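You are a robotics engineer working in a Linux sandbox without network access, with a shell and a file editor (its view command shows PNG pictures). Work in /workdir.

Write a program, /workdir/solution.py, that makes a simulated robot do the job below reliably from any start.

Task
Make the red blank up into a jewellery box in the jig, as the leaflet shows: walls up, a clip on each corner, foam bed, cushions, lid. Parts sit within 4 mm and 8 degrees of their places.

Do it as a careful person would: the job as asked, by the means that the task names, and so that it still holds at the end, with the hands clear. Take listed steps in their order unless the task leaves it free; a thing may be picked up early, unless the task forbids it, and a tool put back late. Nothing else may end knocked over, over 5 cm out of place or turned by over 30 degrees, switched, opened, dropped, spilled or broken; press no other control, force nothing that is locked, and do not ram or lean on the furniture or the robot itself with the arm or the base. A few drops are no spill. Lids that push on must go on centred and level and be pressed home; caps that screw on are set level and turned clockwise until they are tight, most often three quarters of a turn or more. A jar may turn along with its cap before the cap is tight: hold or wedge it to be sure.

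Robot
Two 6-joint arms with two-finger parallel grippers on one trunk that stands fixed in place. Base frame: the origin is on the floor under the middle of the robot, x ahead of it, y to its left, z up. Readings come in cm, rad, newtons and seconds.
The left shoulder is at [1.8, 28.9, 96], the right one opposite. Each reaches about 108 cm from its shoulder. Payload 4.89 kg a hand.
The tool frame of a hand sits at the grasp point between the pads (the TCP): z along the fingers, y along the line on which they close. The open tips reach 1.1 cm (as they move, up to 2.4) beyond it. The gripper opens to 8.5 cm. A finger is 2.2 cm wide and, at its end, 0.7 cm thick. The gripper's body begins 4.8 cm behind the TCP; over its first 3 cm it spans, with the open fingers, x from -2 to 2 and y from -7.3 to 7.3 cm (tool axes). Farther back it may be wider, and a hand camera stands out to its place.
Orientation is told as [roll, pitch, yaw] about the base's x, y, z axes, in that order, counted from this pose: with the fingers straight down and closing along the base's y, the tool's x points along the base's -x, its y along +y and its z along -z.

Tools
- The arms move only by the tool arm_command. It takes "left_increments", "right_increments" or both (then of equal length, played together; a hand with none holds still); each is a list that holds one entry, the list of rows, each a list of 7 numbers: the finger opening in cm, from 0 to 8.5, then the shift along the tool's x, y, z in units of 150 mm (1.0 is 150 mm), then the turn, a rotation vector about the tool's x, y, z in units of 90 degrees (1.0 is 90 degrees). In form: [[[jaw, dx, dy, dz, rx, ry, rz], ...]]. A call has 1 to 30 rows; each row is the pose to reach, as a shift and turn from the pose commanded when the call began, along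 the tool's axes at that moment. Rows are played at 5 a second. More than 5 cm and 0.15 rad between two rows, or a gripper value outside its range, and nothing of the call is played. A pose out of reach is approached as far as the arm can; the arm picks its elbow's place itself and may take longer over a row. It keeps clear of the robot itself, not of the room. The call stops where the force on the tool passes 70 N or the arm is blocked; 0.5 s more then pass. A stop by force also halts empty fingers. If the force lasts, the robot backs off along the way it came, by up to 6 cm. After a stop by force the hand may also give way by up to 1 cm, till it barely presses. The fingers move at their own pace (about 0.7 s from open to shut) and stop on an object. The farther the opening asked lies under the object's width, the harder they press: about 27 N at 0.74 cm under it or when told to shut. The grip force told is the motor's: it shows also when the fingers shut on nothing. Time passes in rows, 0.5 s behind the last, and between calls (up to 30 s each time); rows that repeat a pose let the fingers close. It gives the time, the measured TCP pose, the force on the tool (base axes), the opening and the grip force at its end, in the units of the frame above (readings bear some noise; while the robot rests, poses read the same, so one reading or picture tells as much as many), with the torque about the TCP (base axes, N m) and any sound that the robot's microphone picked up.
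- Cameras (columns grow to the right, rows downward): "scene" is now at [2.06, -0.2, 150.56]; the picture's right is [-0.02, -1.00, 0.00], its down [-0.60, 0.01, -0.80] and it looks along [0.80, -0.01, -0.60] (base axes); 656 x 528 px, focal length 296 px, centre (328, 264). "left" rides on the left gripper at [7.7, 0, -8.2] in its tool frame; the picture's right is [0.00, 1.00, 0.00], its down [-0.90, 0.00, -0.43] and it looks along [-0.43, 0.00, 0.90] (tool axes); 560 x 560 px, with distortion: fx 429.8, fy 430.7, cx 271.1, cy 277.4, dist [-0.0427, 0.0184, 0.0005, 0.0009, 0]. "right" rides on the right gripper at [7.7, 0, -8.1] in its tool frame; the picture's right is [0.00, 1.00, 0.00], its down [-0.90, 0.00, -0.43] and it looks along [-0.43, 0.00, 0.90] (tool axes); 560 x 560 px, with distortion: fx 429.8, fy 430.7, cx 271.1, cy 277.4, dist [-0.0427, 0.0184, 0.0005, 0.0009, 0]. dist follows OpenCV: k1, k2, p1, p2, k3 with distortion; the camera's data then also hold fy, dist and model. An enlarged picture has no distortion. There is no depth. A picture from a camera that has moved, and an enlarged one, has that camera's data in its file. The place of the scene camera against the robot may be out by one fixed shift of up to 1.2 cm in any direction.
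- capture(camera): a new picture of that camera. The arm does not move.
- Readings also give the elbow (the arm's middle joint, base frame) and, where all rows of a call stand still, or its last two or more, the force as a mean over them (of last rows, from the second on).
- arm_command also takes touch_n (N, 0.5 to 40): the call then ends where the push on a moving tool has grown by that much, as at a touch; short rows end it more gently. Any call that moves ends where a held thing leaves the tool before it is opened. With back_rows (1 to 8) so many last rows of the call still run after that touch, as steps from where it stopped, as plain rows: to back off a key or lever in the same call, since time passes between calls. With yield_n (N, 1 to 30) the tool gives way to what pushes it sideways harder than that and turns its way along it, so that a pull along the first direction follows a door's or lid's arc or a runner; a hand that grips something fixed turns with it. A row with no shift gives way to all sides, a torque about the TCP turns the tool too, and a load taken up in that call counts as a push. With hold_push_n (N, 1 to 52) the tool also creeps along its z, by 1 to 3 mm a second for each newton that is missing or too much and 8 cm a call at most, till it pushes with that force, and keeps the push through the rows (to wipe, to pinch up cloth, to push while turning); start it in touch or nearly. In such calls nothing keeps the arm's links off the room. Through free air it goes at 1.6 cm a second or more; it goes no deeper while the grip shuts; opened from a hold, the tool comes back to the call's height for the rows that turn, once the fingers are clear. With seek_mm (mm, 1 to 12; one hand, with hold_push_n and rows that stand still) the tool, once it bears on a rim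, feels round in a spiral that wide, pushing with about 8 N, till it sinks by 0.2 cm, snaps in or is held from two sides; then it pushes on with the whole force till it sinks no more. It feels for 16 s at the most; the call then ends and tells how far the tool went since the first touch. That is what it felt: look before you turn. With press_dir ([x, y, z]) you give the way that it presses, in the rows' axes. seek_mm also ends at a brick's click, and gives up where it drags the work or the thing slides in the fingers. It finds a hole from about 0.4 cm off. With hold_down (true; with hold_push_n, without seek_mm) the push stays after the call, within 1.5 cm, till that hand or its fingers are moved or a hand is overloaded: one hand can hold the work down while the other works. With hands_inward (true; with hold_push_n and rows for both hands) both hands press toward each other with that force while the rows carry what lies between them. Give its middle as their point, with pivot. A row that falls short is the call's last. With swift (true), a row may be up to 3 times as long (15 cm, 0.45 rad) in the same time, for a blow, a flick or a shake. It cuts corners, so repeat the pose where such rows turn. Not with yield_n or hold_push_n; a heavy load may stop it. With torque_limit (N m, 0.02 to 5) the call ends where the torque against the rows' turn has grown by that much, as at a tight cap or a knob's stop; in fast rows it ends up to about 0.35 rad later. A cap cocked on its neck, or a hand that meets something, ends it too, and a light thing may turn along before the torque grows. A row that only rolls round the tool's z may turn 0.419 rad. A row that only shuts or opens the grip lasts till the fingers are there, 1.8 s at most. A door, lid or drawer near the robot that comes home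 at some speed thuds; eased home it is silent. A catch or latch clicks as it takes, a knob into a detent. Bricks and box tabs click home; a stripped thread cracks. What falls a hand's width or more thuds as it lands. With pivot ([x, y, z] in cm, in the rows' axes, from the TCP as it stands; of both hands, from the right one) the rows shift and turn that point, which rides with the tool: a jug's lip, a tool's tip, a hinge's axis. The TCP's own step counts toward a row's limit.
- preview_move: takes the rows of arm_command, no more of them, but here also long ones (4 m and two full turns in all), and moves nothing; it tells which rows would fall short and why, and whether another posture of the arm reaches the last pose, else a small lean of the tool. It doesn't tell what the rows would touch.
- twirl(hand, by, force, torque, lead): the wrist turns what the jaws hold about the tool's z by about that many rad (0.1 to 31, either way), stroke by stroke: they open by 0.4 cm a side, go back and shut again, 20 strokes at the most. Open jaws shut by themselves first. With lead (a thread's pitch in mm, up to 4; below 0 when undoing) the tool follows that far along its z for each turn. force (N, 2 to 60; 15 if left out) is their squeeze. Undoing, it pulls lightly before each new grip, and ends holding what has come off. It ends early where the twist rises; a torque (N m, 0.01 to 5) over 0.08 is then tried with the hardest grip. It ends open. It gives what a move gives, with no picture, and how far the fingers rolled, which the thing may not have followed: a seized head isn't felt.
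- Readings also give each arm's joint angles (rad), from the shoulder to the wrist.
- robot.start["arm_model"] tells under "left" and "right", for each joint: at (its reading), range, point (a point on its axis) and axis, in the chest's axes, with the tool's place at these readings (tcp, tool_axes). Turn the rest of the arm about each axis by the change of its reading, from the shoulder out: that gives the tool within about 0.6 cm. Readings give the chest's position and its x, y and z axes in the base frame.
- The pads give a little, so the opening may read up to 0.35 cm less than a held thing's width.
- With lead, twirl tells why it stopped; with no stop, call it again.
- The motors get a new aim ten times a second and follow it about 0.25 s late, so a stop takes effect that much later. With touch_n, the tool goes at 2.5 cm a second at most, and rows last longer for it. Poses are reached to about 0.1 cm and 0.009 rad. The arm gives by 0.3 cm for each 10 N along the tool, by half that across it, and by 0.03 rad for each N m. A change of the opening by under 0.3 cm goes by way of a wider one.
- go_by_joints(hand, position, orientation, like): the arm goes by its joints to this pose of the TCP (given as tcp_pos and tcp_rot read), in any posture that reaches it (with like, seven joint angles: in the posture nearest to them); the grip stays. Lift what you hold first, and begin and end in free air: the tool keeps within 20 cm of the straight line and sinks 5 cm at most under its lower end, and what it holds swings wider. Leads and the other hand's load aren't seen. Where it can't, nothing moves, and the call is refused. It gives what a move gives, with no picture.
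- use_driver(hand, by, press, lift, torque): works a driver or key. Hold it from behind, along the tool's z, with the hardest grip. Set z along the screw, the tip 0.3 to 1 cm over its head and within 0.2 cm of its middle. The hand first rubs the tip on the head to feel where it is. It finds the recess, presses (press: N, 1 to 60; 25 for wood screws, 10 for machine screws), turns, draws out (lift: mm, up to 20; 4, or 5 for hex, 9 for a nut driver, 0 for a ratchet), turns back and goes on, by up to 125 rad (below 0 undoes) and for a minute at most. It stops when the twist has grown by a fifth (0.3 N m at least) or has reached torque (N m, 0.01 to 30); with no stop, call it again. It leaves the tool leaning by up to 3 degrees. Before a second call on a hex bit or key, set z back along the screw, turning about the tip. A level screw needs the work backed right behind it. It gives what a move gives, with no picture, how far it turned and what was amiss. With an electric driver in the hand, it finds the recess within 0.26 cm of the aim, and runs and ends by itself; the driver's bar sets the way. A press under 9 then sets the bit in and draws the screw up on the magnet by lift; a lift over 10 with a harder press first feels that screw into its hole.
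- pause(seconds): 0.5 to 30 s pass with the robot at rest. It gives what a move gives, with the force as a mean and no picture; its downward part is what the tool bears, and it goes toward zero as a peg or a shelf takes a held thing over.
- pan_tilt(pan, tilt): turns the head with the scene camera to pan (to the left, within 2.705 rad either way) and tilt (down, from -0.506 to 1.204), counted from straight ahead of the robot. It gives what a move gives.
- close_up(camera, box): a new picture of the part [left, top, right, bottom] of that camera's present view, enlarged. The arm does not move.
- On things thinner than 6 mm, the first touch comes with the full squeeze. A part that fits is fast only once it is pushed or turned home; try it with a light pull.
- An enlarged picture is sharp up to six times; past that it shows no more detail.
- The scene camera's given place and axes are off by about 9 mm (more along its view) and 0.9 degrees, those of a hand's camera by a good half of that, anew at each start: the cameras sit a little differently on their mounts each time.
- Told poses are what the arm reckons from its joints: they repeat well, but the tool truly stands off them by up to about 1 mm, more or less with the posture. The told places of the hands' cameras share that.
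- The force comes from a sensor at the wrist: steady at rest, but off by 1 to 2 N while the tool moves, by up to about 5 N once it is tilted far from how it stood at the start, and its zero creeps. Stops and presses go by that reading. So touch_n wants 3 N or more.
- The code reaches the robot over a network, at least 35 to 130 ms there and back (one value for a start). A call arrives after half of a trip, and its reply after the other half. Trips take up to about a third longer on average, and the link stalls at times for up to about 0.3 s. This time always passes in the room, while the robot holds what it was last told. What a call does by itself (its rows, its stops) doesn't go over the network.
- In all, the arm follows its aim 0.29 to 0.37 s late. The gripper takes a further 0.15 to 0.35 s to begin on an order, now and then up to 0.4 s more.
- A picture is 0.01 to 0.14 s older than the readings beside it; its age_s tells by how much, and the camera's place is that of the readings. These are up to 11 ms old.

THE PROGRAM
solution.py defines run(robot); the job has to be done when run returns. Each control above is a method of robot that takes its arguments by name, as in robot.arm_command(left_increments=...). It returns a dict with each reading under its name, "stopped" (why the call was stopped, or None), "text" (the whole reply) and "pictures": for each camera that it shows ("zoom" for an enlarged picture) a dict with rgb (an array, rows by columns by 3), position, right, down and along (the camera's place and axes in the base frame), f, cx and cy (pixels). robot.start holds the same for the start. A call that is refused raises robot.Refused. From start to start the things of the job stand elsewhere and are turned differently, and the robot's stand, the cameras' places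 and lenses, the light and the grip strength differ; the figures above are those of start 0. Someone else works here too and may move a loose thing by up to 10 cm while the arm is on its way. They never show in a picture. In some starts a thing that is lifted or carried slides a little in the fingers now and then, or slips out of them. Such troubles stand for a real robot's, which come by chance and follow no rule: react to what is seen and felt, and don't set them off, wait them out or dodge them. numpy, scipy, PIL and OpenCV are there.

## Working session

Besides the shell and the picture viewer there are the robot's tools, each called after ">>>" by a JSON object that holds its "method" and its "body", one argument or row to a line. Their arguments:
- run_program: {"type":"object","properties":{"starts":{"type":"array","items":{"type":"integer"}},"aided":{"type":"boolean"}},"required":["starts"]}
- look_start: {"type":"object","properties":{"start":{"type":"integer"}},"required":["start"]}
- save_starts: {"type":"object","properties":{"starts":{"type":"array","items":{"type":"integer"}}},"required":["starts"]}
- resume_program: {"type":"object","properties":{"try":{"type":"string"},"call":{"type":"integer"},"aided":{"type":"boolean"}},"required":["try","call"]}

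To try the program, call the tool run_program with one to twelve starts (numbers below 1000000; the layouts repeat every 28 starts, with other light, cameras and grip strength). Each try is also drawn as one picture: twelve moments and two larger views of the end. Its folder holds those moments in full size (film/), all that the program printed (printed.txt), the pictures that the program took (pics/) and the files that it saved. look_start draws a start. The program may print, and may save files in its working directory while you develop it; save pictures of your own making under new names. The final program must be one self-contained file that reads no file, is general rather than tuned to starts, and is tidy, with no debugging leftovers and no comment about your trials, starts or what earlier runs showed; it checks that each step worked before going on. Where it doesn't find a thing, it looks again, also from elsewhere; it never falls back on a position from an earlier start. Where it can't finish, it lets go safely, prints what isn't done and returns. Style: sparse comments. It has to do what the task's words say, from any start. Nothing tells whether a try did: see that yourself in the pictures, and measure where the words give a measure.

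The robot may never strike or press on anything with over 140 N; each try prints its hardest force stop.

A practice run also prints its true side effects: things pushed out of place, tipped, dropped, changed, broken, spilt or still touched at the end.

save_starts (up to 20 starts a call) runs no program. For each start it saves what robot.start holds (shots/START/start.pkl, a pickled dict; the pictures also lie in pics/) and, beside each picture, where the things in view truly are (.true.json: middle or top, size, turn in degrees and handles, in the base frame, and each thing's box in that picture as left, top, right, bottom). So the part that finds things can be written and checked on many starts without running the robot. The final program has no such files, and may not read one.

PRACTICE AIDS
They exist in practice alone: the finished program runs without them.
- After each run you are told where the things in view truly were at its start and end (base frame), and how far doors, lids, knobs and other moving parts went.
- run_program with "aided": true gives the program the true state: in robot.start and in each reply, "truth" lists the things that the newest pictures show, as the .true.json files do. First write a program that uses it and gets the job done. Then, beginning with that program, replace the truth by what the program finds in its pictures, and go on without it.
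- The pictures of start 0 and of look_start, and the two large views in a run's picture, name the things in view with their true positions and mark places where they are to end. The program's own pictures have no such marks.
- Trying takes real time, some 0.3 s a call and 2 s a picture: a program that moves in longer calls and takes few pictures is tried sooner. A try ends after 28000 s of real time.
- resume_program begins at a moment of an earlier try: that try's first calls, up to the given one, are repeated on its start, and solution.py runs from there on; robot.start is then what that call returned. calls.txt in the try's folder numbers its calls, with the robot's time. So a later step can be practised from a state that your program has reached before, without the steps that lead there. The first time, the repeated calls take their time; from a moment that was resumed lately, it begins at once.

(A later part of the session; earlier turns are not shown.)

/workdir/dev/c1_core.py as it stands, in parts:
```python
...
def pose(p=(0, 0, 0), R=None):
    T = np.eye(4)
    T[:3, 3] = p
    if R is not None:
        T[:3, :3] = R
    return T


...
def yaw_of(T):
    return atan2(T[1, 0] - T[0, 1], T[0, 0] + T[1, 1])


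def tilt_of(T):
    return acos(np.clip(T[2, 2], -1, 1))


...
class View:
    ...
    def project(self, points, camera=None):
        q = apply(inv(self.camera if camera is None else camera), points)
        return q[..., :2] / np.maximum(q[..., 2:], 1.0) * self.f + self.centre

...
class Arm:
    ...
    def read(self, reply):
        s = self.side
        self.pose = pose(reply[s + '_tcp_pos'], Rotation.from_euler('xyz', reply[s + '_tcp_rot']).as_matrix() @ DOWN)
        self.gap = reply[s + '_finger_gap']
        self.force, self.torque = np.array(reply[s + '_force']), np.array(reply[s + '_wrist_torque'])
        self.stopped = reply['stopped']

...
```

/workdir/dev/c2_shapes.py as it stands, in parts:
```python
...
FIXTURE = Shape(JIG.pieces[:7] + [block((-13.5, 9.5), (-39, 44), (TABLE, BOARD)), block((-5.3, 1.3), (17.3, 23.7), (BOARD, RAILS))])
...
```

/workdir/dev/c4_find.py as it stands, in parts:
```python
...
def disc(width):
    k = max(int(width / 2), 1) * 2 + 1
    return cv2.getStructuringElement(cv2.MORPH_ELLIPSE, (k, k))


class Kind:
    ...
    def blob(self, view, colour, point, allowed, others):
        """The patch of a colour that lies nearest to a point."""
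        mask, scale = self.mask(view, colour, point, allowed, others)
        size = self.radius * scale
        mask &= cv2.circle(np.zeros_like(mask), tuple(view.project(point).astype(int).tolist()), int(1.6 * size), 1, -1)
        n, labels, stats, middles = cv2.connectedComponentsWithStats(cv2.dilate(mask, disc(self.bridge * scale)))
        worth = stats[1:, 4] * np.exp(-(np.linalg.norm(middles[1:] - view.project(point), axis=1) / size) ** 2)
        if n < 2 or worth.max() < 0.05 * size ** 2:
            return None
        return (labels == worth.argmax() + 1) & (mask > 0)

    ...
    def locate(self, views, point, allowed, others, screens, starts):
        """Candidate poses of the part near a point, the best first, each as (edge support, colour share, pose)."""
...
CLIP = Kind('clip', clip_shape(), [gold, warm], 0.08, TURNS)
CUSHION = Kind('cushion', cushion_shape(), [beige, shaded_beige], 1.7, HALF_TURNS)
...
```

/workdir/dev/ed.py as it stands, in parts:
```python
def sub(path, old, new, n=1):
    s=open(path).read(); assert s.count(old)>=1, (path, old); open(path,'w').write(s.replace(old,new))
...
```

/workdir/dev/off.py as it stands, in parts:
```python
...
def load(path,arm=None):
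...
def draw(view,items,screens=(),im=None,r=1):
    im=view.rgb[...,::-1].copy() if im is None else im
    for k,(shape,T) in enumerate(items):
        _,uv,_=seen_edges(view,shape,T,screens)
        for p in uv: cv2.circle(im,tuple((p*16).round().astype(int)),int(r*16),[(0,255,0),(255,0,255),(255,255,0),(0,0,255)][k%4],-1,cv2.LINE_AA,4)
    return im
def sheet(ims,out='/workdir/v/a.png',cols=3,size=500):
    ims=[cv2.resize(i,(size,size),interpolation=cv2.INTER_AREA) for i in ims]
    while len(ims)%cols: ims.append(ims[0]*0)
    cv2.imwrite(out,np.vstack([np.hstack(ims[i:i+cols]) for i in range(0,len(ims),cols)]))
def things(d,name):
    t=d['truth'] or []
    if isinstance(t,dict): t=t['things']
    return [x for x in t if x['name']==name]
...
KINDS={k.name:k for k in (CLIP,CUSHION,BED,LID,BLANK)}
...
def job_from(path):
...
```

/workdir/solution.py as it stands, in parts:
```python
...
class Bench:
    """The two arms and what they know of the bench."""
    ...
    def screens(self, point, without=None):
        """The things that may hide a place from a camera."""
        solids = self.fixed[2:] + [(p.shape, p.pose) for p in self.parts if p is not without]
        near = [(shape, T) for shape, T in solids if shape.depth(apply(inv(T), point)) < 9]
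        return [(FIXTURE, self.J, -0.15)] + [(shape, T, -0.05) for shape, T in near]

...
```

```bash
cd /workdir/dev; cat c8_job.py; cat off.py lg.sh ed.py
```

```text
# ---------------------------------------------------------------- the job

FLOOR = 0.32
BOX = blank_shape((pi / 2,) * 4)
PINCH = Grasp(np.eye(3), EZ, 0.2, 0, 1.1)

# How a kind of part may be gripped, and the ways to lay it down on the way, each with what is then still to do.
Recipe = namedtuple('Recipe', 'kind grasps rests')


def pinch(hinge, along, side, pitch):
    """Tool pose that holds a wall near its crease, bent up by the pitch."""
    z, y = np.array([0, -cos(pitch), -sin(pitch)]), side * np.array([0, -sin(pitch), cos(pitch)])
    return hinge @ pose(EX * along - z * (0.6 + tip_reach(0.2)), np.column_stack([np.cross(y, z), y, z]))


def nearest_half_turn(T, yaw):
    return T @ level((0, 0, 0), pi * round(wrap(yaw - yaw_of(T)) / pi))


class Job(Bench):
    def __init__(self, robot):
        super().__init__(robot)
        sides = [turn(EX * pi / 2), turn(-EY * pi / 2)]
        tipping = [R @ turn(EZ * a) for R in sides for a in (-0.55, 0.55)]
        rests = [(4, np.eye(3))] + [(13, R) for R in sides] + [(16, R) for R in tipping] + [(22, turn(EX * pi))]
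        self.clips = Recipe(CLIP, clip_grasps(), rests)

    def loose(self, kind):
        known = [p for p in self.parts if p.kind is kind and not p.fitted]
        return known or [self.search(self.left if kind is LID else self.right, kind)]

    def carry_blank(self, blank, folds):
        """Pinches a wall beside the rails and lays the blank on them."""
        arm, ground, options = self.right, self.ground(blank), []
        for k, end, side, half in itertools.product(range(4), (1, -1), (1, -1), (0, pi)):
            along, target = end * (HALF[1 - k % 2] - 1.45), self.J @ level((0, 0, RAILS + 0.1), half)
            best = [min((strain(arm, pinch(T @ HINGES[k], along, side, t), PINCH, ground) + t, t) for t in (0.44, 0.56, 0.7, 0.84))
                    for T in (blank.pose, target)]
            options.append((best[0][0] + best[1][0] + apart(blank.pose, target)[1], k, along, side, best[0][1], best[1][1], target))
        cost, k, along, side, first, last, target = min(options, key=lambda option: option[0])
        log('pinch', cost, k, along, side, first, last)
        if cost == np.inf:
            raise Trouble('the blank is out of reach')
        hinge, most = blank.pose @ HINGES[k], min((last + 0.09) / 0.57, 1.05)
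        tool = pinch(hinge, along, side, first)
        back = shifted(tool, hinge[:3, :3] @ turn(EX * folds[k]) @ EY * 3.5)
        self.travel(arm, back, self.ground(), jaw=PINCH.opening)
        if arm.move(tool, step=0.8, hold=2, touch_n=8):
            arm.grip(0)
        if not arm.holds(PINCH.width):
            arm.move(back, step=1.5, jaw=PINCH.opening)
            return
        # The wall springs back: bent this far, it carries the base about level.
        folds[k] = max(folds[k], 0.57 * most - 0.09)
        arm.move(pinch(hinge, along, side, most), swing=0.1, hold=1)
        arm.move(raised(pinch(hinge, along, side, last), 0.8), step=1, swing=0.1)
        load = apply(inv(pinch(pose(), along, side, last)) @ pose(R=turn(EX * (last - folds[k]))) @ inv(HINGES[k]), BLANK.skin[::7])
        tool = pinch(target @ HINGES[k] @ pose(EY * 0.3), along, side, last)
        if self.travel(arm, raised(tool, 1.5), ground, load):
            arm.move(raised(tool, 0.05), step=0.5, hold=2, touch_n=6)
        blank.pose = level((*(arm.pose @ inv(tool) @ target)[:2, 3], target[2, 3]), yaw_of(target))
        blank.shape = blank_shape(folds, unseen=np.flatnonzero(folds))
        arm.grip(1.6)
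        arm.move(shifted(arm.aim, -3 * arm.aim[:3, 2]), step=1)

    def slide_blank(self, blank, target):
        """Slides the blank along the rails under the tips of the open fingers."""
        arm, top = self.right, raised(blank.pose, 0.1)
        for lean, half in itertools.product(np.arange(0, 0.6, 0.08), (0, pi)):
            R = target[:3, :3].T @ self.J[:3, :3] @ turn(-EY * lean) @ DOWN @ turn(EZ * half)
            tool = pose(EZ * 1.1 * sin(lean) - R[:, 2] * tip_reach(8.5), R)
            if all(arm.posture(raised(T @ tool, 3)) for T in (top, target)):
                break
        self.travel(arm, raised(top @ tool, 1.2), self.ground(), jaw=8.5)
        arm.move(raised(top @ tool, -0.4), step=0.5, hold=2)
        pressed = arm.pose
        arm.move(target @ inv(blank.pose) @ arm.aim, step=0.2, swing=0.04, hold=3)
        log('slid', arm.force, (inv(target @ inv(blank.pose) @ pressed) @ arm.pose)[:3, 3])
        arm.move(raised(arm.aim, 2), step=0.7)
        blank.pose = target

    def lay_blank(self, blank):
        arm, folds = self.right, np.zeros(4)
        for _ in range(9):
            yaw = yaw_of(blank.pose)
            self.renew(arm, blank)
            blank.pose = nearest_half_turn(blank.pose, yaw)
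            if tilt_of(blank.pose) < 0.1:
                blank.pose = level(blank.pose[:3, 3], yaw_of(blank.pose))
                blank.pose = fit(self.views, blank.shape, blank.pose, [0.5, 0.3, 0.2, 0.1], (1, 1, 0.3, 0.005, 0.005, 0.1))[0]
            target = nearest_half_turn(self.J @ level((0, 0, RAILS + 0.1)), yaw_of(blank.pose))
            off, angle = apart(blank.pose, target)
            log('blank', (inv(self.J) @ blank.pose)[:3, 3], off, angle, walls())
            if off < 0.3 and angle < 0.035:
                return
            if off < 2.5 and angle < 0.45:
                self.slide_blank(blank, level((*target[:2, 3], blank.pose[2, 3]), yaw_of(target)))
            else:
                self.carry_blank(blank, folds)
        raise Trouble('the blank does not lie square on the jig')

    def raise_walls(self):
        """Presses the blank home, corner by corner: all four walls at once would jam on the rails."""
        arm = self.right
        blank = self.loose(BLANK)[0]
        self.lay_blank(blank)
        blank.shape, blank.pose = BOX, self.J @ level((0, 0, FLOOR - 0.1))
        self.press(arm, self.at(0, 0, RAILS + 0.2), 30, 0.8)
        for x, y in [(2.6, -3.9), (2.6, 3.9), (-2.6, 3.9), (-2.6, -3.9)]:
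            for s in (1, -1):
                self.press(arm, self.at(s * x, s * y, RAILS), 45, RAILS - 0.5, -0.2 * s * unit((x, y)))
            if self.press(arm, self.at(0, 0, RAILS), 52, RAILS - FLOOR - 0.1) < RAILS - FLOOR - 0.15:
                continue
            self.press(arm, self.at(0, 0, FLOOR + 0.2), 20, 1)
            views = self.views_of(arm, BLANK, self.at(0, 0, 2), blank)
            T, agree = fit(views, blank_shape((1.52,) * 4), blank.pose, [0.4, 0.3, 0.2], screens=[(FIXTURE, self.J, -0.05)])
            log('box', agree, (inv(self.J) @ T)[:3, 3], turn_of(T), walls())
            save('box', views, J=self.J, balance=arm.balance)
            if agree > 0.4 and apart(T, blank.pose)[0] < 0.35:
                blank.fitted = True
                return
        raise Trouble('the walls did not go up')

    def stand(self):
        """Targets for laying the lid on the blank's stand, which both hands reach."""
        spot = self.at(-2, 20, RAILS + 0.2)
        x, y, _ = spot - self.right.base
        return [(4, level(spot, atan2(y, x) + yaw), False) for yaw in (0, pi)]

    def next_move(self, part, recipe, seats, tried=()):
        """The best arm, grasp and target for a part: a seat if one grasp takes it there, else a better rest."""
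        ground, grasps, rests = self.ground(part), recipe.grasps, recipe.rests
        if len(rests) > 1:
            grasps, rests = grasps + rough_grasps(part.shape, part.pose, ground), rests + [(22, part.pose[:3, :3])]
        best = (np.inf, None, None, None)
        for arm in (self.right, self.left):
            extra = 2 * (arm is self.left) + 1.5 * (arm is not self.working)
            if best[0] > 7 + extra:
                targets = self.stages(arm, part, rests) if rests else self.stand()
                targets += [(-part.moves, seat, True) for seat in seats if arm is self.right]
                cost, grasp, target = plan(arm, part.pose, grasps, targets, ground, self.J[2, 3] + BOARD, tried)
                if cost + extra < best[0]:
                    best = cost + extra, arm, grasp, target
        if best[1] is None:
            raise Trouble(f'a {part.kind.name} is out of reach')
        log('plan', best[0], best[1].side, best[3][0], (inv(self.J) @ best[3][1])[:3, 3], 'width', best[2].width, 'rough' * best[2].rough, 'leans', [pi - tilt_of(T @ best[2].tool) for T in (part.pose, best[3][1])], 'strains', [strain(best[1], T @ best[2].tool, best[2], ground) for T in (part.pose, best[3][1])])
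        return best[1:]

    def bring(self, part, recipe, seats, fetch=True):
        """Lays a part down anew until one grasp takes it to a seat; with fetch, grips it then."""
        tried, before, arm = [], None, None
        for _ in range(14):
            self.renew(arm or (self.left if apply(inv(self.J), part.pose[:3, 3])[1] > 23 else self.right), part)
            arm, grasp, (_, target, final) = self.next_move(part, recipe, seats, tried)
            if final and not fetch:
                return
            if arm is not self.working:
                continue
            sure, before = before is not None and apart(before, part.pose)[0] < 0.2, part.pose
            if not self.take(arm, part, grasp, sure):
                tried += [part.pose @ grasp.tool] if sure else []
            elif final:
                return grasp, target
            else:
                self.set_down(arm, part, grasp, target)
                tried, arm, part.moves = [], None, part.moves + 1
        raise Trouble(f'a {part.kind.name} could not be picked up')

    def put_aside(self, part, grasp):
        """Lays a part back on the bench after it would not go in."""
        arm, ground = self.right, self.ground(part)
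        targets = self.stand() if part.kind is LID else self.stages(arm, part, [(0, np.eye(3))])
        self.set_down(arm, part, grasp, min(targets, key=lambda t: strain(arm, t[1] @ grasp.tool, grasp, ground))[1])

    def seated(self, part, seat):
        """Looks whether a part sits in its seat."""
        part.pose = seat
        views, screens = self.views_of(self.right, part.kind, seat[:3, 3], part), self.screens(seat[:3, 3], part)
        starts = [shifted(seat, step) for step in [(0, 0, 0), *block((-0.12, 0.12), (-0.12, 0.12), (0.05,))]]
        fits = [fit(views, part.shape, T, [0.25, 0.15, 0.1, 0.06], (0.3, 0.3, 0.3, 0.1, 0.1, 0.1), screens=screens)[0] for T in starts]
        support, T = max(((part.kind.support(views, T, screens), T) for T in fits), key=lambda f: f[0])
        off, angle = apart(T, seat)
        log('seated', part.kind.name, support, (T - seat)[:3, 3], angle, err(part.kind, seat), walls())
        save('seated', views, kind=part.kind.name, seat=seat, J=self.J, balance=self.right.balance, screens=[(k.name, p.pose) for p in self.parts if p is not part for k in [p.kind]])
        part.fitted = part.kind.accepts(*support) and off < 0.32 and angle < 0.11
        if part.fitted:
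            part.pose = T
        return part.fitted

    def assemble(self, recipe, seats, insert):
        """Fills all the seats with parts of a kind; seats in one place count as one."""
        arm = self.right
        for _ in range(len(seats) + 6):
            part = min(self.loose(recipe.kind), key=lambda p: tilt_of(p.pose))
            grasp, seat = self.bring(part, recipe, seats)
            if insert(part, grasp, seat):
                if self.seated(part, seat):
                    seats = [other for other in seats if apart(other, seat)[0] > 1]
            elif arm.holds(grasp.width):
                self.put_aside(part, grasp)
            if not seats:
                return
        raise Trouble(f'a {recipe.kind.name} does not sit in its place')

    def push_clip(self, part, grasp, seat):
        """Catches both walls from outside, draws them upright and pushes the clip down over them."""
        arm, outward = self.right, seat[:3, :3] @ (-1, -1, 0)

        def at(out, up):
            return shifted(seat, out * outward + up * EZ)

        held = self.carry(arm, part, grasp, at(0.35, 2.6))
        if held is None:
            return False
        arm.descend(at(0.35, 1.9) @ inv(held), 0.7)
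        caught = arm.move(at(0.35, 1.0) @ inv(held), step=0.25, hold=1, touch_n=4)
        if caught:
            arm.move(at(0, 1.0) @ inv(held), step=0.12, hold=1)
            arm.move(at(0, -0.15) @ inv(held), step=0.2, hold=2, touch_n=7)
        log('pushed', caught, apply(inv(seat), (arm.pose @ held)[:3, 3]), arm.force, walls(arm), err(CLIP, arm.pose @ held))
        if caught:
            self.release(arm, grasp)
            part.pose = seat
            # The walls' spring works the box up out of the jig unless it is pressed home again.
            self.press(arm, self.at(0, 0, FLOOR + 0.4), 15, 0.8)
        return caught

    def lower(self, part, grasp, seat, rim, over=False):
        """Lowers a part into its seat, or over it; where it lands on the rim, shifts it off and tries again."""
        arm, shift = self.right, np.zeros(3)
        held = self.carry(arm, part, grasp, raised(seat, rim + 1.3))
        for attempt in range(8):
            if held is None:
                break
            tool = shifted(seat, shift) @ inv(held)
            arm.descend(raised(tool, rim + 0.5), 0.8)
            force, torque = arm.force, arm.torque
            arm.move(raised(tool, rim + 0.3), hold=1)
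            log('lower', shift, (arm.pose - tool)[:3, 3], err(part.kind, arm.pose @ held) if walls(arm) else '')
            arm.move(raised(tool, -0.15), step=0.25, hold=2, touch_n=4)
            log('   first', (arm.pose - tool)[:3, 3], arm.force - force, arm.torque - torque)
            arm.move(raised(arm.aim, -0.2), hold=3)
            short, push, twist = arm.pose[2, 3] - tool[2, 3], arm.force - force, arm.torque - torque
            log('   more', (arm.pose - tool)[:3, 3], push, twist, walls(arm), err(part.kind, arm.pose @ held))
            if short < 0.3:
                return True
            contact = np.cross(EZ, twist) * 100 / max(push[2], 2)
            shift = shift + np.clip(contact / 3, -1, 1) * (0.12 if over else -0.1)
            arm.move(raised(arm.aim, rim + 1.3 - short), step=0.6, hold=1)
            held = self.in_hand(arm, part.kind, held) if arm.holds(grasp.width) else None
        return False

    def middle(self, height, yaw):
        """A level pose midway between the clips."""
        x, y, _ = np.mean([p.pose[:3, 3] for p in self.parts if p.kind is CLIP and p.fitted], axis=0)
        return level((x, y, self.J[2, 3] + height), yaw_of(self.J) + yaw)

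    def corners(self):
        return [self.J @ level((4.18 * x, 5.68 * y, FLOOR + 2.33), atan2(y, x) + 0.75 * pi) for x in (1, -1) for y in (1, -1)]

    def lay_out_clips(self):
        """Rights the clips beforehand, so that the walls need not stand long without them."""
        while sum(p.kind is CLIP for p in self.parts) < 4:
            self.search(self.right, CLIP)
        for part in self.loose(CLIP):
            if not self.next_move(part, self.clips, self.corners())[2][2]:
                self.bring(part, self.clips, self.corners(), fetch=False)

    def fit_clips(self):
        self.assemble(self.clips, self.corners(), self.push_clip)
        log('pressed', walls(self.right), [(t['centre'], t['yaw'], t['tilt']) for t in truth('corner clip')])

    def lay_in(self, part, grasp, seat):
        done = self.lower(part, grasp, seat, 3.15 if part.kind is BED else 1.6)
        if done:
            self.release(self.right, grasp)
        return done

    def fit_bed(self):
        recipe = Recipe(BED, handle_grasps(EX, 0.8, 1.8, 1.2, 0.8), [(4, np.eye(3))])
        self.assemble(recipe, [self.middle(FLOOR + 0.8, s * pi / 2) for s in (1, -1)], self.lay_in)

    def fit_cushions(self):
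        bed = next(p.pose for p in self.parts if p.kind is BED and p.fitted)
        bed = level((*bed[:2, 3], self.J[2, 3] + FLOOR), yaw_of(bed))
        recipe = Recipe(CUSHION, cushion_grasps(), [(4, np.eye(3)), (13, turn(EY * pi / 2)), (13, turn(-EY * pi / 2))])
        self.assemble(recipe, [bed @ level((2.75 * s, 0, 1.35), yaw) for s in (1, -1) for yaw in (0, pi)], self.lay_in)

    def close_box(self, part, grasp, seat):
        """Lowers the lid over the clips and presses it home."""
        done = self.lower(part, grasp, seat, 1.35, over=True)
        if done:
            self.right.move(raised(self.right.aim, -0.8), step=0.15, hold=2, touch_n=8)
            log('home', self.right.force, (self.right.pose - seat @ grasp.tool)[:3, 3])
            self.release(self.right, grasp)
        return done

    def fit_lid(self):
        recipe = Recipe(LID, handle_grasps(EY, 2.0, 2.2, 1.6, 0.8), [])
        self.assemble(recipe, [self.middle(FLOOR + 3.33, s * pi / 2) for s in (1, -1)], self.close_box)
        log('END', [(t['name'], t['centre'], t['yaw'], t['tilt']) for t in _LOG['truth'] or [] if t['name'] in NAMES.values()])


def run(robot):
    robot = Spy(robot)
    job = Job(robot)
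    steps = [('walls', job.raise_walls), ('clips', job.fit_clips), ('foam bed', job.fit_bed),
             ('cushions', job.fit_cushions), ('lid', job.fit_lid)]
    try:
        job.find_jig()
        job.survey()
        checkpoint(job, 'survey')
        job.lay_out_clips()
        while steps:
            steps[0][1]()
            log('DONE', steps[0][0], [(t['name'], t['centre'], t['yaw'], t['tilt']) for t in _LOG['truth'] or [] if t['name'] in NAMES.values()] if steps[0][0] == 'cushions' else '')
            checkpoint(job, steps[0][0].replace(' ', ''))
            steps.pop(0)
        print('The box is made up.')
    except Exception as trouble:
        log('FAILED', __import__('traceback').format_exc())
        print(f'Stopped: {trouble}. Not done: {", ".join(name for name, _ in steps)}.')
    job.clear_hands()
import pickle,types,glob,sys,os,time,json
for _f in sorted(glob.glob('/workdir/dev/c[0-9]_*.py')): exec(compile(open(_f).read(),_f,'exec'))
np.set_printoptions(precision=3,suppress=True,linewidth=160)
def log(*a): print(*a)
def save(*a,**k): pass
_st=pickle.load(open('/workdir/shots/0/start.pkl','rb'))
def mkarm(side='right'): return Arm(types.SimpleNamespace(start=_st),side)
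def load(path,arm=None):
    d=pickle.load(open(path,'rb')); vs=[]
    for v in d['views']:
        if arm is None or arm.side!=v['side']:
            arm=mkarm(v['side']); arm.mount=v['mount']; arm.told_mount=v['told']
        arm.gap=v['gap']
        vs.append(View(dict(rgb=cv2.imdecode(v['png'],1),f=v['f'],cx=v['centre'][0],cy=v['centre'][1]),v['hand'],arm))
    d['views']=vs
    return d
def draw(view,items,screens=(),im=None,r=1):
    im=view.rgb[...,::-1].copy() if im is None else im
    for k,(shape,T) in enumerate(items):
        _,uv,_=seen_edges(view,shape,T,screens)
        for p in uv: cv2.circle(im,tuple((p*16).round().astype(int)),int(r*16),[(0,255,0),(255,0,255),(255,255,0),(0,0,255)][k%4],-1,cv2.LINE_AA,4)
    return im
def sheet(ims,out='/workdir/v/a.png',cols=3,size=500):
    ims=[cv2.resize(i,(size,size),interpolation=cv2.INTER_AREA) for i in ims]
    while len(ims)%cols: ims.append(ims[0]*0)
    cv2.imwrite(out,np.vstack([np.hstack(ims[i:i+cols]) for i in range(0,len(ims),cols)]))
def things(d,name):
    t=d['truth'] or []
    if isinstance(t,dict): t=t['things']
    return [x for x in t if x['name']==name]
def sharp(views,shape,Ts,screens=(),blur=1.0):
    s=[]
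    for v,T in zip(views,Ts):
        _,uv,n=seen_edges(v,shape,T,screens)
        g=contrast(v,uv,n,0,blur)[:,0]; s.append(np.sqrt(g))
    return np.concatenate(s).mean()
def tune(views,make,p,Ts,steps=(0.08,0.04,0.02,0.01),reach=(0.08,0.05),slack=(1,1,1,.3,.3,.3),blur=1.0):
    p=dict(p)
    for st in steps:
        sh=make(**p); Ts=[fit([v],sh,T,reach,slack)[0] for v,T in zip(views,Ts)]
        best=sharp(views,sh,Ts,blur=blur)
        for k in p:
            for sg in (1,-1):
                while True:
                    q=dict(p); q[k]=round(p[k]+sg*st,3)
                    try: s=sharp(views,make(**q),Ts,blur=blur)
                    except Exception: break
                    if s>best: best,p=s,q
                    else: break
        print(st,best,p)
    return p,Ts
def wb(run):
    d=load(glob.glob(run+'/*_cal.pkl')[0]); cs=[]
    for v in d['views']:
        uv=v.project(apply(d['jig'],block(np.linspace(-3,3,9),np.linspace(-4,4,9),(0,))))
        cs.append(np.median(sample(v.rgb,uv),axis=0))
    c=np.mean([c/c.mean() for c in cs],axis=0)
    return (1/c).astype(np.float32)
KINDS={k.name:k for k in (CLIP,CUSHION,BED,LID,BLANK)}
def layouts():
    out={}
    for f in sorted(glob.glob('/workdir/runs/0[2-9]*/*_survey.ckp'))+sorted(glob.glob('/workdir/runs/0[2-9]*/*_walls.ckp'))+sorted(glob.glob('/workdir/runs/019*/*_walls.ckp')):
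        out.setdefault(int(f.split('start')[1].split('/')[0])%28,f)
    return dict(sorted(out.items()))
def job_from(path):
    d=pickle.load(open(path,'rb'))
    b=Job(types.SimpleNamespace(start=d['start'])); b.working=b.right; b.J=d['J']; b.front,b.end=d['edges']
    for a in (b.left,b.right): a.read(d['last']); a.__dict__.update(d['arms'][a.side])
    b.fixed=[(FIXTURE,b.J),(BEHIND,b.J)]+[(TRAYS[k],T) for k,T in d['trays']]
    for name,T,fitted in d['parts']:
        p=Part(KINDS[name],T); p.fitted=fitted; b.parts.append(p)
        if name=='blank' and fitted: p.shape=BOX
    return b
#!/bin/bash
# lg.sh run_dir from_pattern [width]
cut -c1-400 /workdir/runs/$1/log.txt | sed -n "/$2/,\$p" | grep -v -E "descend|lower |  first|^\[[0-9]+ [0-9]+s\] tray" | sed -E 's/ [0-9]+s\]/]/; s/stopped in row ([0-9]+) \((right|left) hand\)/stop\1/; s/the force on the tool changed by as much.*/touch/; s/\[\[\[far ([0-9.]+)\] \[left ([0-9.]+)\] \[near ([0-9.]+)\] \[right ([0-9.]+)\]\]/W \1 \2 \3 \4/; s/([0-9]\.[0-9]{2})[0-9]/\1/g' | cut -c1-${3:-190}
def sub(path, old, new, n=1):
    s=open(path).read(); assert s.count(old)>=1, (path, old); open(path,'w').write(s.replace(old,new))
def cut(path, a, b, new):
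    s=open(path).read(); i=s.index(a); j=s.index(b,i) if b else len(s); open(path,'w').write(s[:i]+new+s[j:])
```

```bash
cd /workdir/dev; cat > t70.py <<'E'
exec(open('off.py').read())
kind={'cushion':CUSHION,'clip':CLIP}[sys.argv[1]]; nm={'cushion':'ring cushion','clip':'corner clip'}[sys.argv[1]]
fs=sorted(glob.glob('/workdir/runs/%s/*_inspect.pkl'%sys.argv[3]))
for f in fs[int(sys.argv[2])::2]:
    d=pickle.load(open(f,'rb'))
    if d.get('kind')!=kind.name or 'edges' not in d: continue
    d=load(f); d['views'][0].arm.balance=d['balance']
    ts=things(d,nm)
    if not ts: continue
    t=min(ts,key=lambda t:np.linalg.norm(t['centre']-d['point']))
    b=Bench.__new__(Bench); b.J=d['J']; b.front,b.end=d['edges']
    t0=time.time()
    fo=kind.locate(d['views'],d['point'],b.on_table,[],[(FIXTURE,b.J,-0.15)],[])
    if not fo: print(f[14:30],'none', np.linalg.norm((t['centre']-d['point'])[:2])); continue
    e,c,T=fo[0]
    print(f[14:30],'%.2f %.2f'%(e,c),'tilt',round(np.degrees(tilt_of(T))),t['tilt'],'err %.2f'%np.linalg.norm(T[:3,3]-t['centre']),'d %.1f'%np.linalg.norm((t['centre']-d['point'])[:2]),'%.1fs'%(time.time()-t0))
E
(OMP_NUM_THREADS=1 timeout 500 python t70.py clip 0 '021*' > /tmp/a0.txt 2>&1 &) ; OMP_NUM_THREADS=1 timeout 500 python t70.py clip 1 '021*' > /tmp/a1.txt 2>&1; sleep 8; cat /tmp/a0.txt /tmp/a1.txt | sort
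```

```text
021_start101/005 2.36 0.96 tilt 89 90 err 0.02 d 0.1 1.0s
021_start101/006 4.03 0.68 tilt 2 0 err 0.04 d 0.6 1.0s
021_start101/006 4.07 0.89 tilt 2 0 err 0.04 d 0.5 1.0s
021_start101/007 3.22 0.90 tilt 40 38 err 0.12 d 0.3 1.0s
021_start102/005 2.76 0.75 tilt 3 0 err 0.10 d 0.7 0.9s
021_start102/006 4.62 0.93 tilt 1 0 err 0.10 d 0.7 1.0s
021_start102/006 4.84 0.92 tilt 2 0 err 0.12 d 0.6 1.0s
021_start102/007 3.95 0.94 tilt 1 0 err 0.05 d 0.5 1.0s
021_start104/005 5.58 0.93 tilt 1 0 err 0.17 d 0.5 1.0s
021_start104/006 5.12 0.94 tilt 0 0 err 0.14 d 0.5 0.9s
021_start104/006 5.92 0.93 tilt 0 0 err 0.18 d 0.4 1.0s
021_start104/007 6.13 0.94 tilt 1 0 err 0.20 d 0.9 1.0s
021_start109/005 5.81 0.91 tilt 1 0 err 0.20 d 0.5 1.0s
021_start109/006 5.44 0.93 tilt 1 0 err 0.23 d 0.5 0.9s
021_start109/006 8.74 0.92 tilt 180 180 err 0.24 d 0.4 1.0s
021_start109/007 5.29 0.90 tilt 1 0 err 0.24 d 0.5 0.9s
021_start86/0055 3.15 0.93 tilt 3 0 err 0.13 d 0.4 1.0s
021_start86/0061 3.68 0.92 tilt 1 0 err 0.06 d 0.4 1.0s
021_start86/0067 4.77 0.95 tilt 91 90 err 0.13 d 0.3 1.0s
021_start86/0073 4.45 0.93 tilt 1 0 err 0.04 d 0.5 1.0s
021_start87/0055 2.07 0.91 tilt 3 0 err 0.25 d 0.6 0.9s
021_start87/0061 2.13 0.91 tilt 1 0 err 0.26 d 0.5 1.0s
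021_start87/0067 4.29 0.86 tilt 90 90 err 0.21 d 0.4 1.0s
021_start87/0073 4.20 0.91 tilt 1 0 err 0.25 d 0.4 1.0s
021_start91/0055 5.20 0.93 tilt 1 0 err 0.07 d 0.4 1.0s
021_start91/0061 5.47 0.93 tilt 1 0 err 0.10 d 0.5 0.9s
021_start91/0067 4.93 0.94 tilt 2 0 err 0.12 d 0.4 1.0s
021_start91/0073 4.73 0.92 tilt 0 0 err 0.11 d 0.5 1.0s
021_start93/0055 4.41 0.92 tilt 2 0 err 0.17 d 0.5 1.0s
021_start93/0061 4.39 0.93 tilt 0 0 err 0.17 d 0.4 0.9s
021_start93/0067 5.01 0.92 tilt 0 0 err 0.24 d 0.2 1.0s
021_start93/0073 4.48 0.93 tilt 0 0 err 0.18 d 0.4 1.0s
021_start94/0068 4.94 0.90 tilt 2 0 err 0.09 d 0.6 1.0s
021_start94/0074 0.43 0.75 tilt 85 90 err 0.22 d 0.2 1.0s
021_start94/0080 5.21 0.96 tilt 42 41 err 0.10 d 0.7 1.0s
021_start94/0086 5.07 0.91 tilt 1 0 err 0.09 d 0.3 1.0s
021_start95/0055 4.03 0.83 tilt 1 0 err 0.14 d 0.4 1.0s
021_start95/0061 1.02 0.59 tilt 22 0 err 0.66 d 0.4 0.9s
021_start95/0067 2.91 0.89 tilt 3 0 err 0.16 d 0.5 1.0s
021_start95/0073 2.55 0.92 tilt 5 0 err 0.17 d 0.4 1.0s
021_start95/0079 -0.20 0.32 tilt 101 0 err 33.19 d 34.4 0.9s
021_start98/0055 4.70 0.94 tilt 2 0 err 0.22 d 0.3 1.0s
021_start98/0061 5.79 0.95 tilt 1 0 err 0.17 d 0.5 0.9s
021_start98/0067 5.27 0.91 tilt 1 0 err 0.23 d 0.5 1.0s
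021_start98/0073 5.93 0.92 tilt 0 0 err 0.14 d 0.4 1.0s
021_start99/0055 5.60 0.79 tilt 33 32 err 0.08 d 0.4 1.0s
021_start99/0061 5.10 0.94 tilt 1 0 err 0.12 d 0.6 0.9s
021_start99/0067 6.03 0.90 tilt 0 0 err 0.06 d 0.4 1.0s
021_start99/0073 4.45 0.92 tilt 1 0 err 0.07 d 0.5 0.9s
```

```bash
cd /workdir/dev; cat > t80.py <<'E'
exec(open('off.py').read())
f=glob.glob('/workdir/runs/%s*_inspect.pkl'%sys.argv[1])[0]
d=load(f); d['views'][0].arm.balance=d['balance']
kind=KINDS[d['kind']]
nm={'clip': 'corner clip', 'cushion': 'ring cushion', 'foam bed': 'foam bed', 'lid': 'ribboned lid', 'blank': 'red tray blank'}[kind.name]
t=min(things(d,nm),key=lambda t:np.linalg.norm(t['centre']-d['point']))
print(t)
b=Bench.__new__(Bench); b.J=d['J']; b.front,b.end=d['edges']
ck=sorted(glob.glob(os.path.dirname(f)+'/*.ckp'))
scr=[(FIXTURE,b.J,-0.15)]
if ck:
    j=job_from(ck[0]); j.parts=[p for p in j.parts if np.linalg.norm(p.pose[:3,3]-t['centre'])>1.5]; scr=j.screens(d['point'])
fo=kind.locate(d['views'],d['point'],b.on_table,[],scr,[])
for e,c,T in fo[:5]: print('%.2f %.2f'%(e,c),np.degrees(tilt_of(T)),np.degrees(yaw_of(T)),T[:3,3]-t['centre'])
ims=[draw(v,[(kind.shape,fo[0][2])],scr) for v in d['views']]
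for col in kind.colours:
    for v in d['views']:
        m=kind.blob(v,col,d['point'],b.on_table,[])
        im=np.dstack([col(v)*120]*3).astype(np.uint8)
        if m is not None: im[m]=(0,255,255)
        ims.append(im)
sheet(ims,size=420)
E
python t80.py 021_start95/0061
```

```text
{'name': 'corner clip', 'centre': [94.5, -20.3, 74.0], 'size': [2.4, 2.4, 1.6], 'yaw': -23.0, 'tilt': 0, 'foot_top_z': [73.2, 74.8]}
1.03 0.59 22.382678915290416 156.99746964076982 [-0.083  0.045  0.648]
-0.45 0.53 40.70851417955012 164.96694136869942 [-0.225  0.002  0.843]
-0.47 0.53 40.66289437369731 164.67112682586307 [-0.211  0.029  0.888]
-0.53 0.50 65.89533672709075 133.01316527578084 [-0.27   0.266  1.231]
-0.58 0.49 91.20535536431883 77.42849526359741 [-0.036  0.307 -0.04 ]
```

View /workdir/v/a.png

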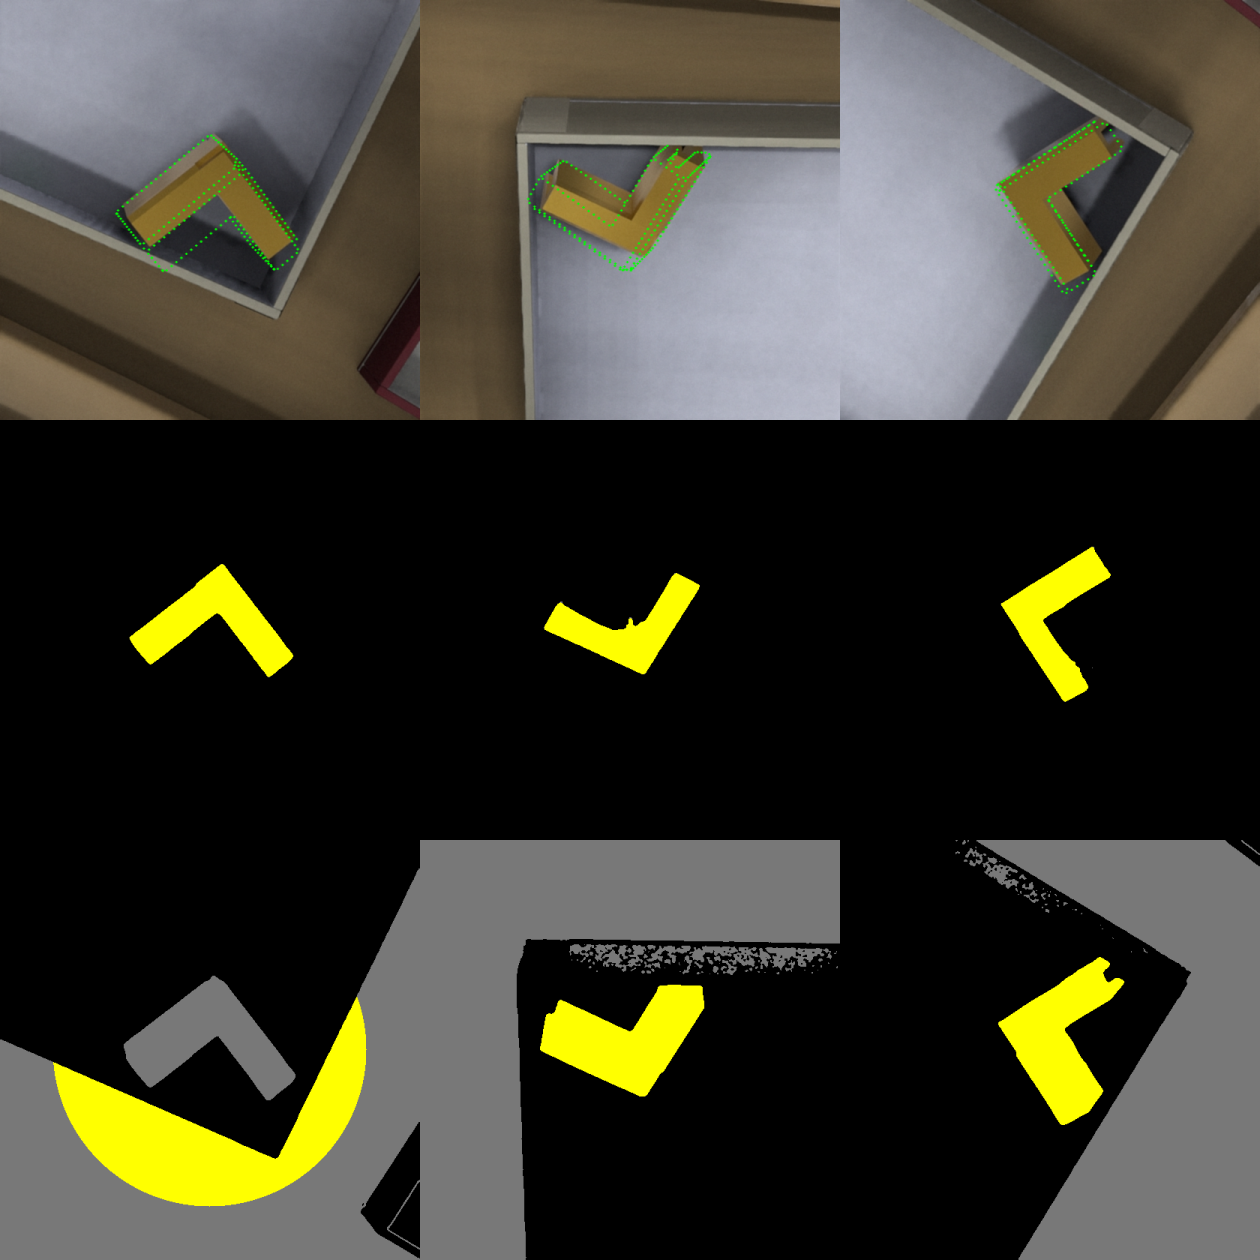

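```bash
cd /workdir/dev; python - <<'E'
exec(open('ed.py').read())
sub('c4_find.py','''        n, labels, stats, middles = cv2.connectedComponentsWithStats(cv2.dilate(mask, disc(self.bridge * scale)))
        worth = stats[1:, 4] * np.exp(-(np.linalg.norm(middles[1:] - view.project(point), axis=1) / size) ** 2)
        if n < 2 or worth.max() < 0.05 * size ** 2:
''','''        n, labels, _, middles = cv2.connectedComponentsWithStats(cv2.dilate(mask, disc(self.bridge * scale)))
        areas = np.bincount(labels[self.colours[0](view)], minlength=n)
        worth = (areas * np.exp(-(np.linalg.norm(middles - view.project(point), axis=1) / size) ** 2))[1:]
        if n < 2 or worth.max() < 0.04 * size ** 2:
''')
E
python t80.py 021_start95/0061; python t80.py 021_start94/0074
```

```text
{'name': 'corner clip', 'centre': [94.5, -20.3, 74.0], 'size': [2.4, 2.4, 1.6], 'yaw': -23.0, 'tilt': 0, 'foot_top_z': [73.2, 74.8]}
3.46 0.63 1.4168683921708918 156.74767183055516 [-0.028  0.073  0.115]
2.64 0.63 2.8864773145265397 155.9079867911164 [-0.032  0.068  0.116]
1.47 0.63 16.65109570421873 155.71087339263067 [-0.078 -0.03   0.283]
1.01 0.60 13.027858874986833 157.66792922665857 [-0.095  0.077  0.266]
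-0.35 0.59 169.09542579640092 -47.285622502486774 [-0.04   0.081  0.25 ]
{'name': 'corner clip', 'centre': [100.9, -19.3, 74.3], 'size': [2.4, 2.4, 1.6], 'yaw': 162.0, 'tilt': 90, 'foot_top_z': [73.0, 75.6]}
1.23 0.74 83.75736681371369 70.53857636731155 [-0.007  0.192 -0.004]
0.52 0.72 95.43201157894357 160.036368628344 [-0.042  0.151 -0.   ]
0.31 0.75 97.46714110554312 -35.63458306219759 [ 0.045 -0.07   0.058]
0.20 0.75 93.4963752791178 -80.91605694466578 [0.365 0.032 0.094]
0.25 0.72 78.75376207870345 -96.18257468574797 [ 0.051 -0.127 -0.007]
```

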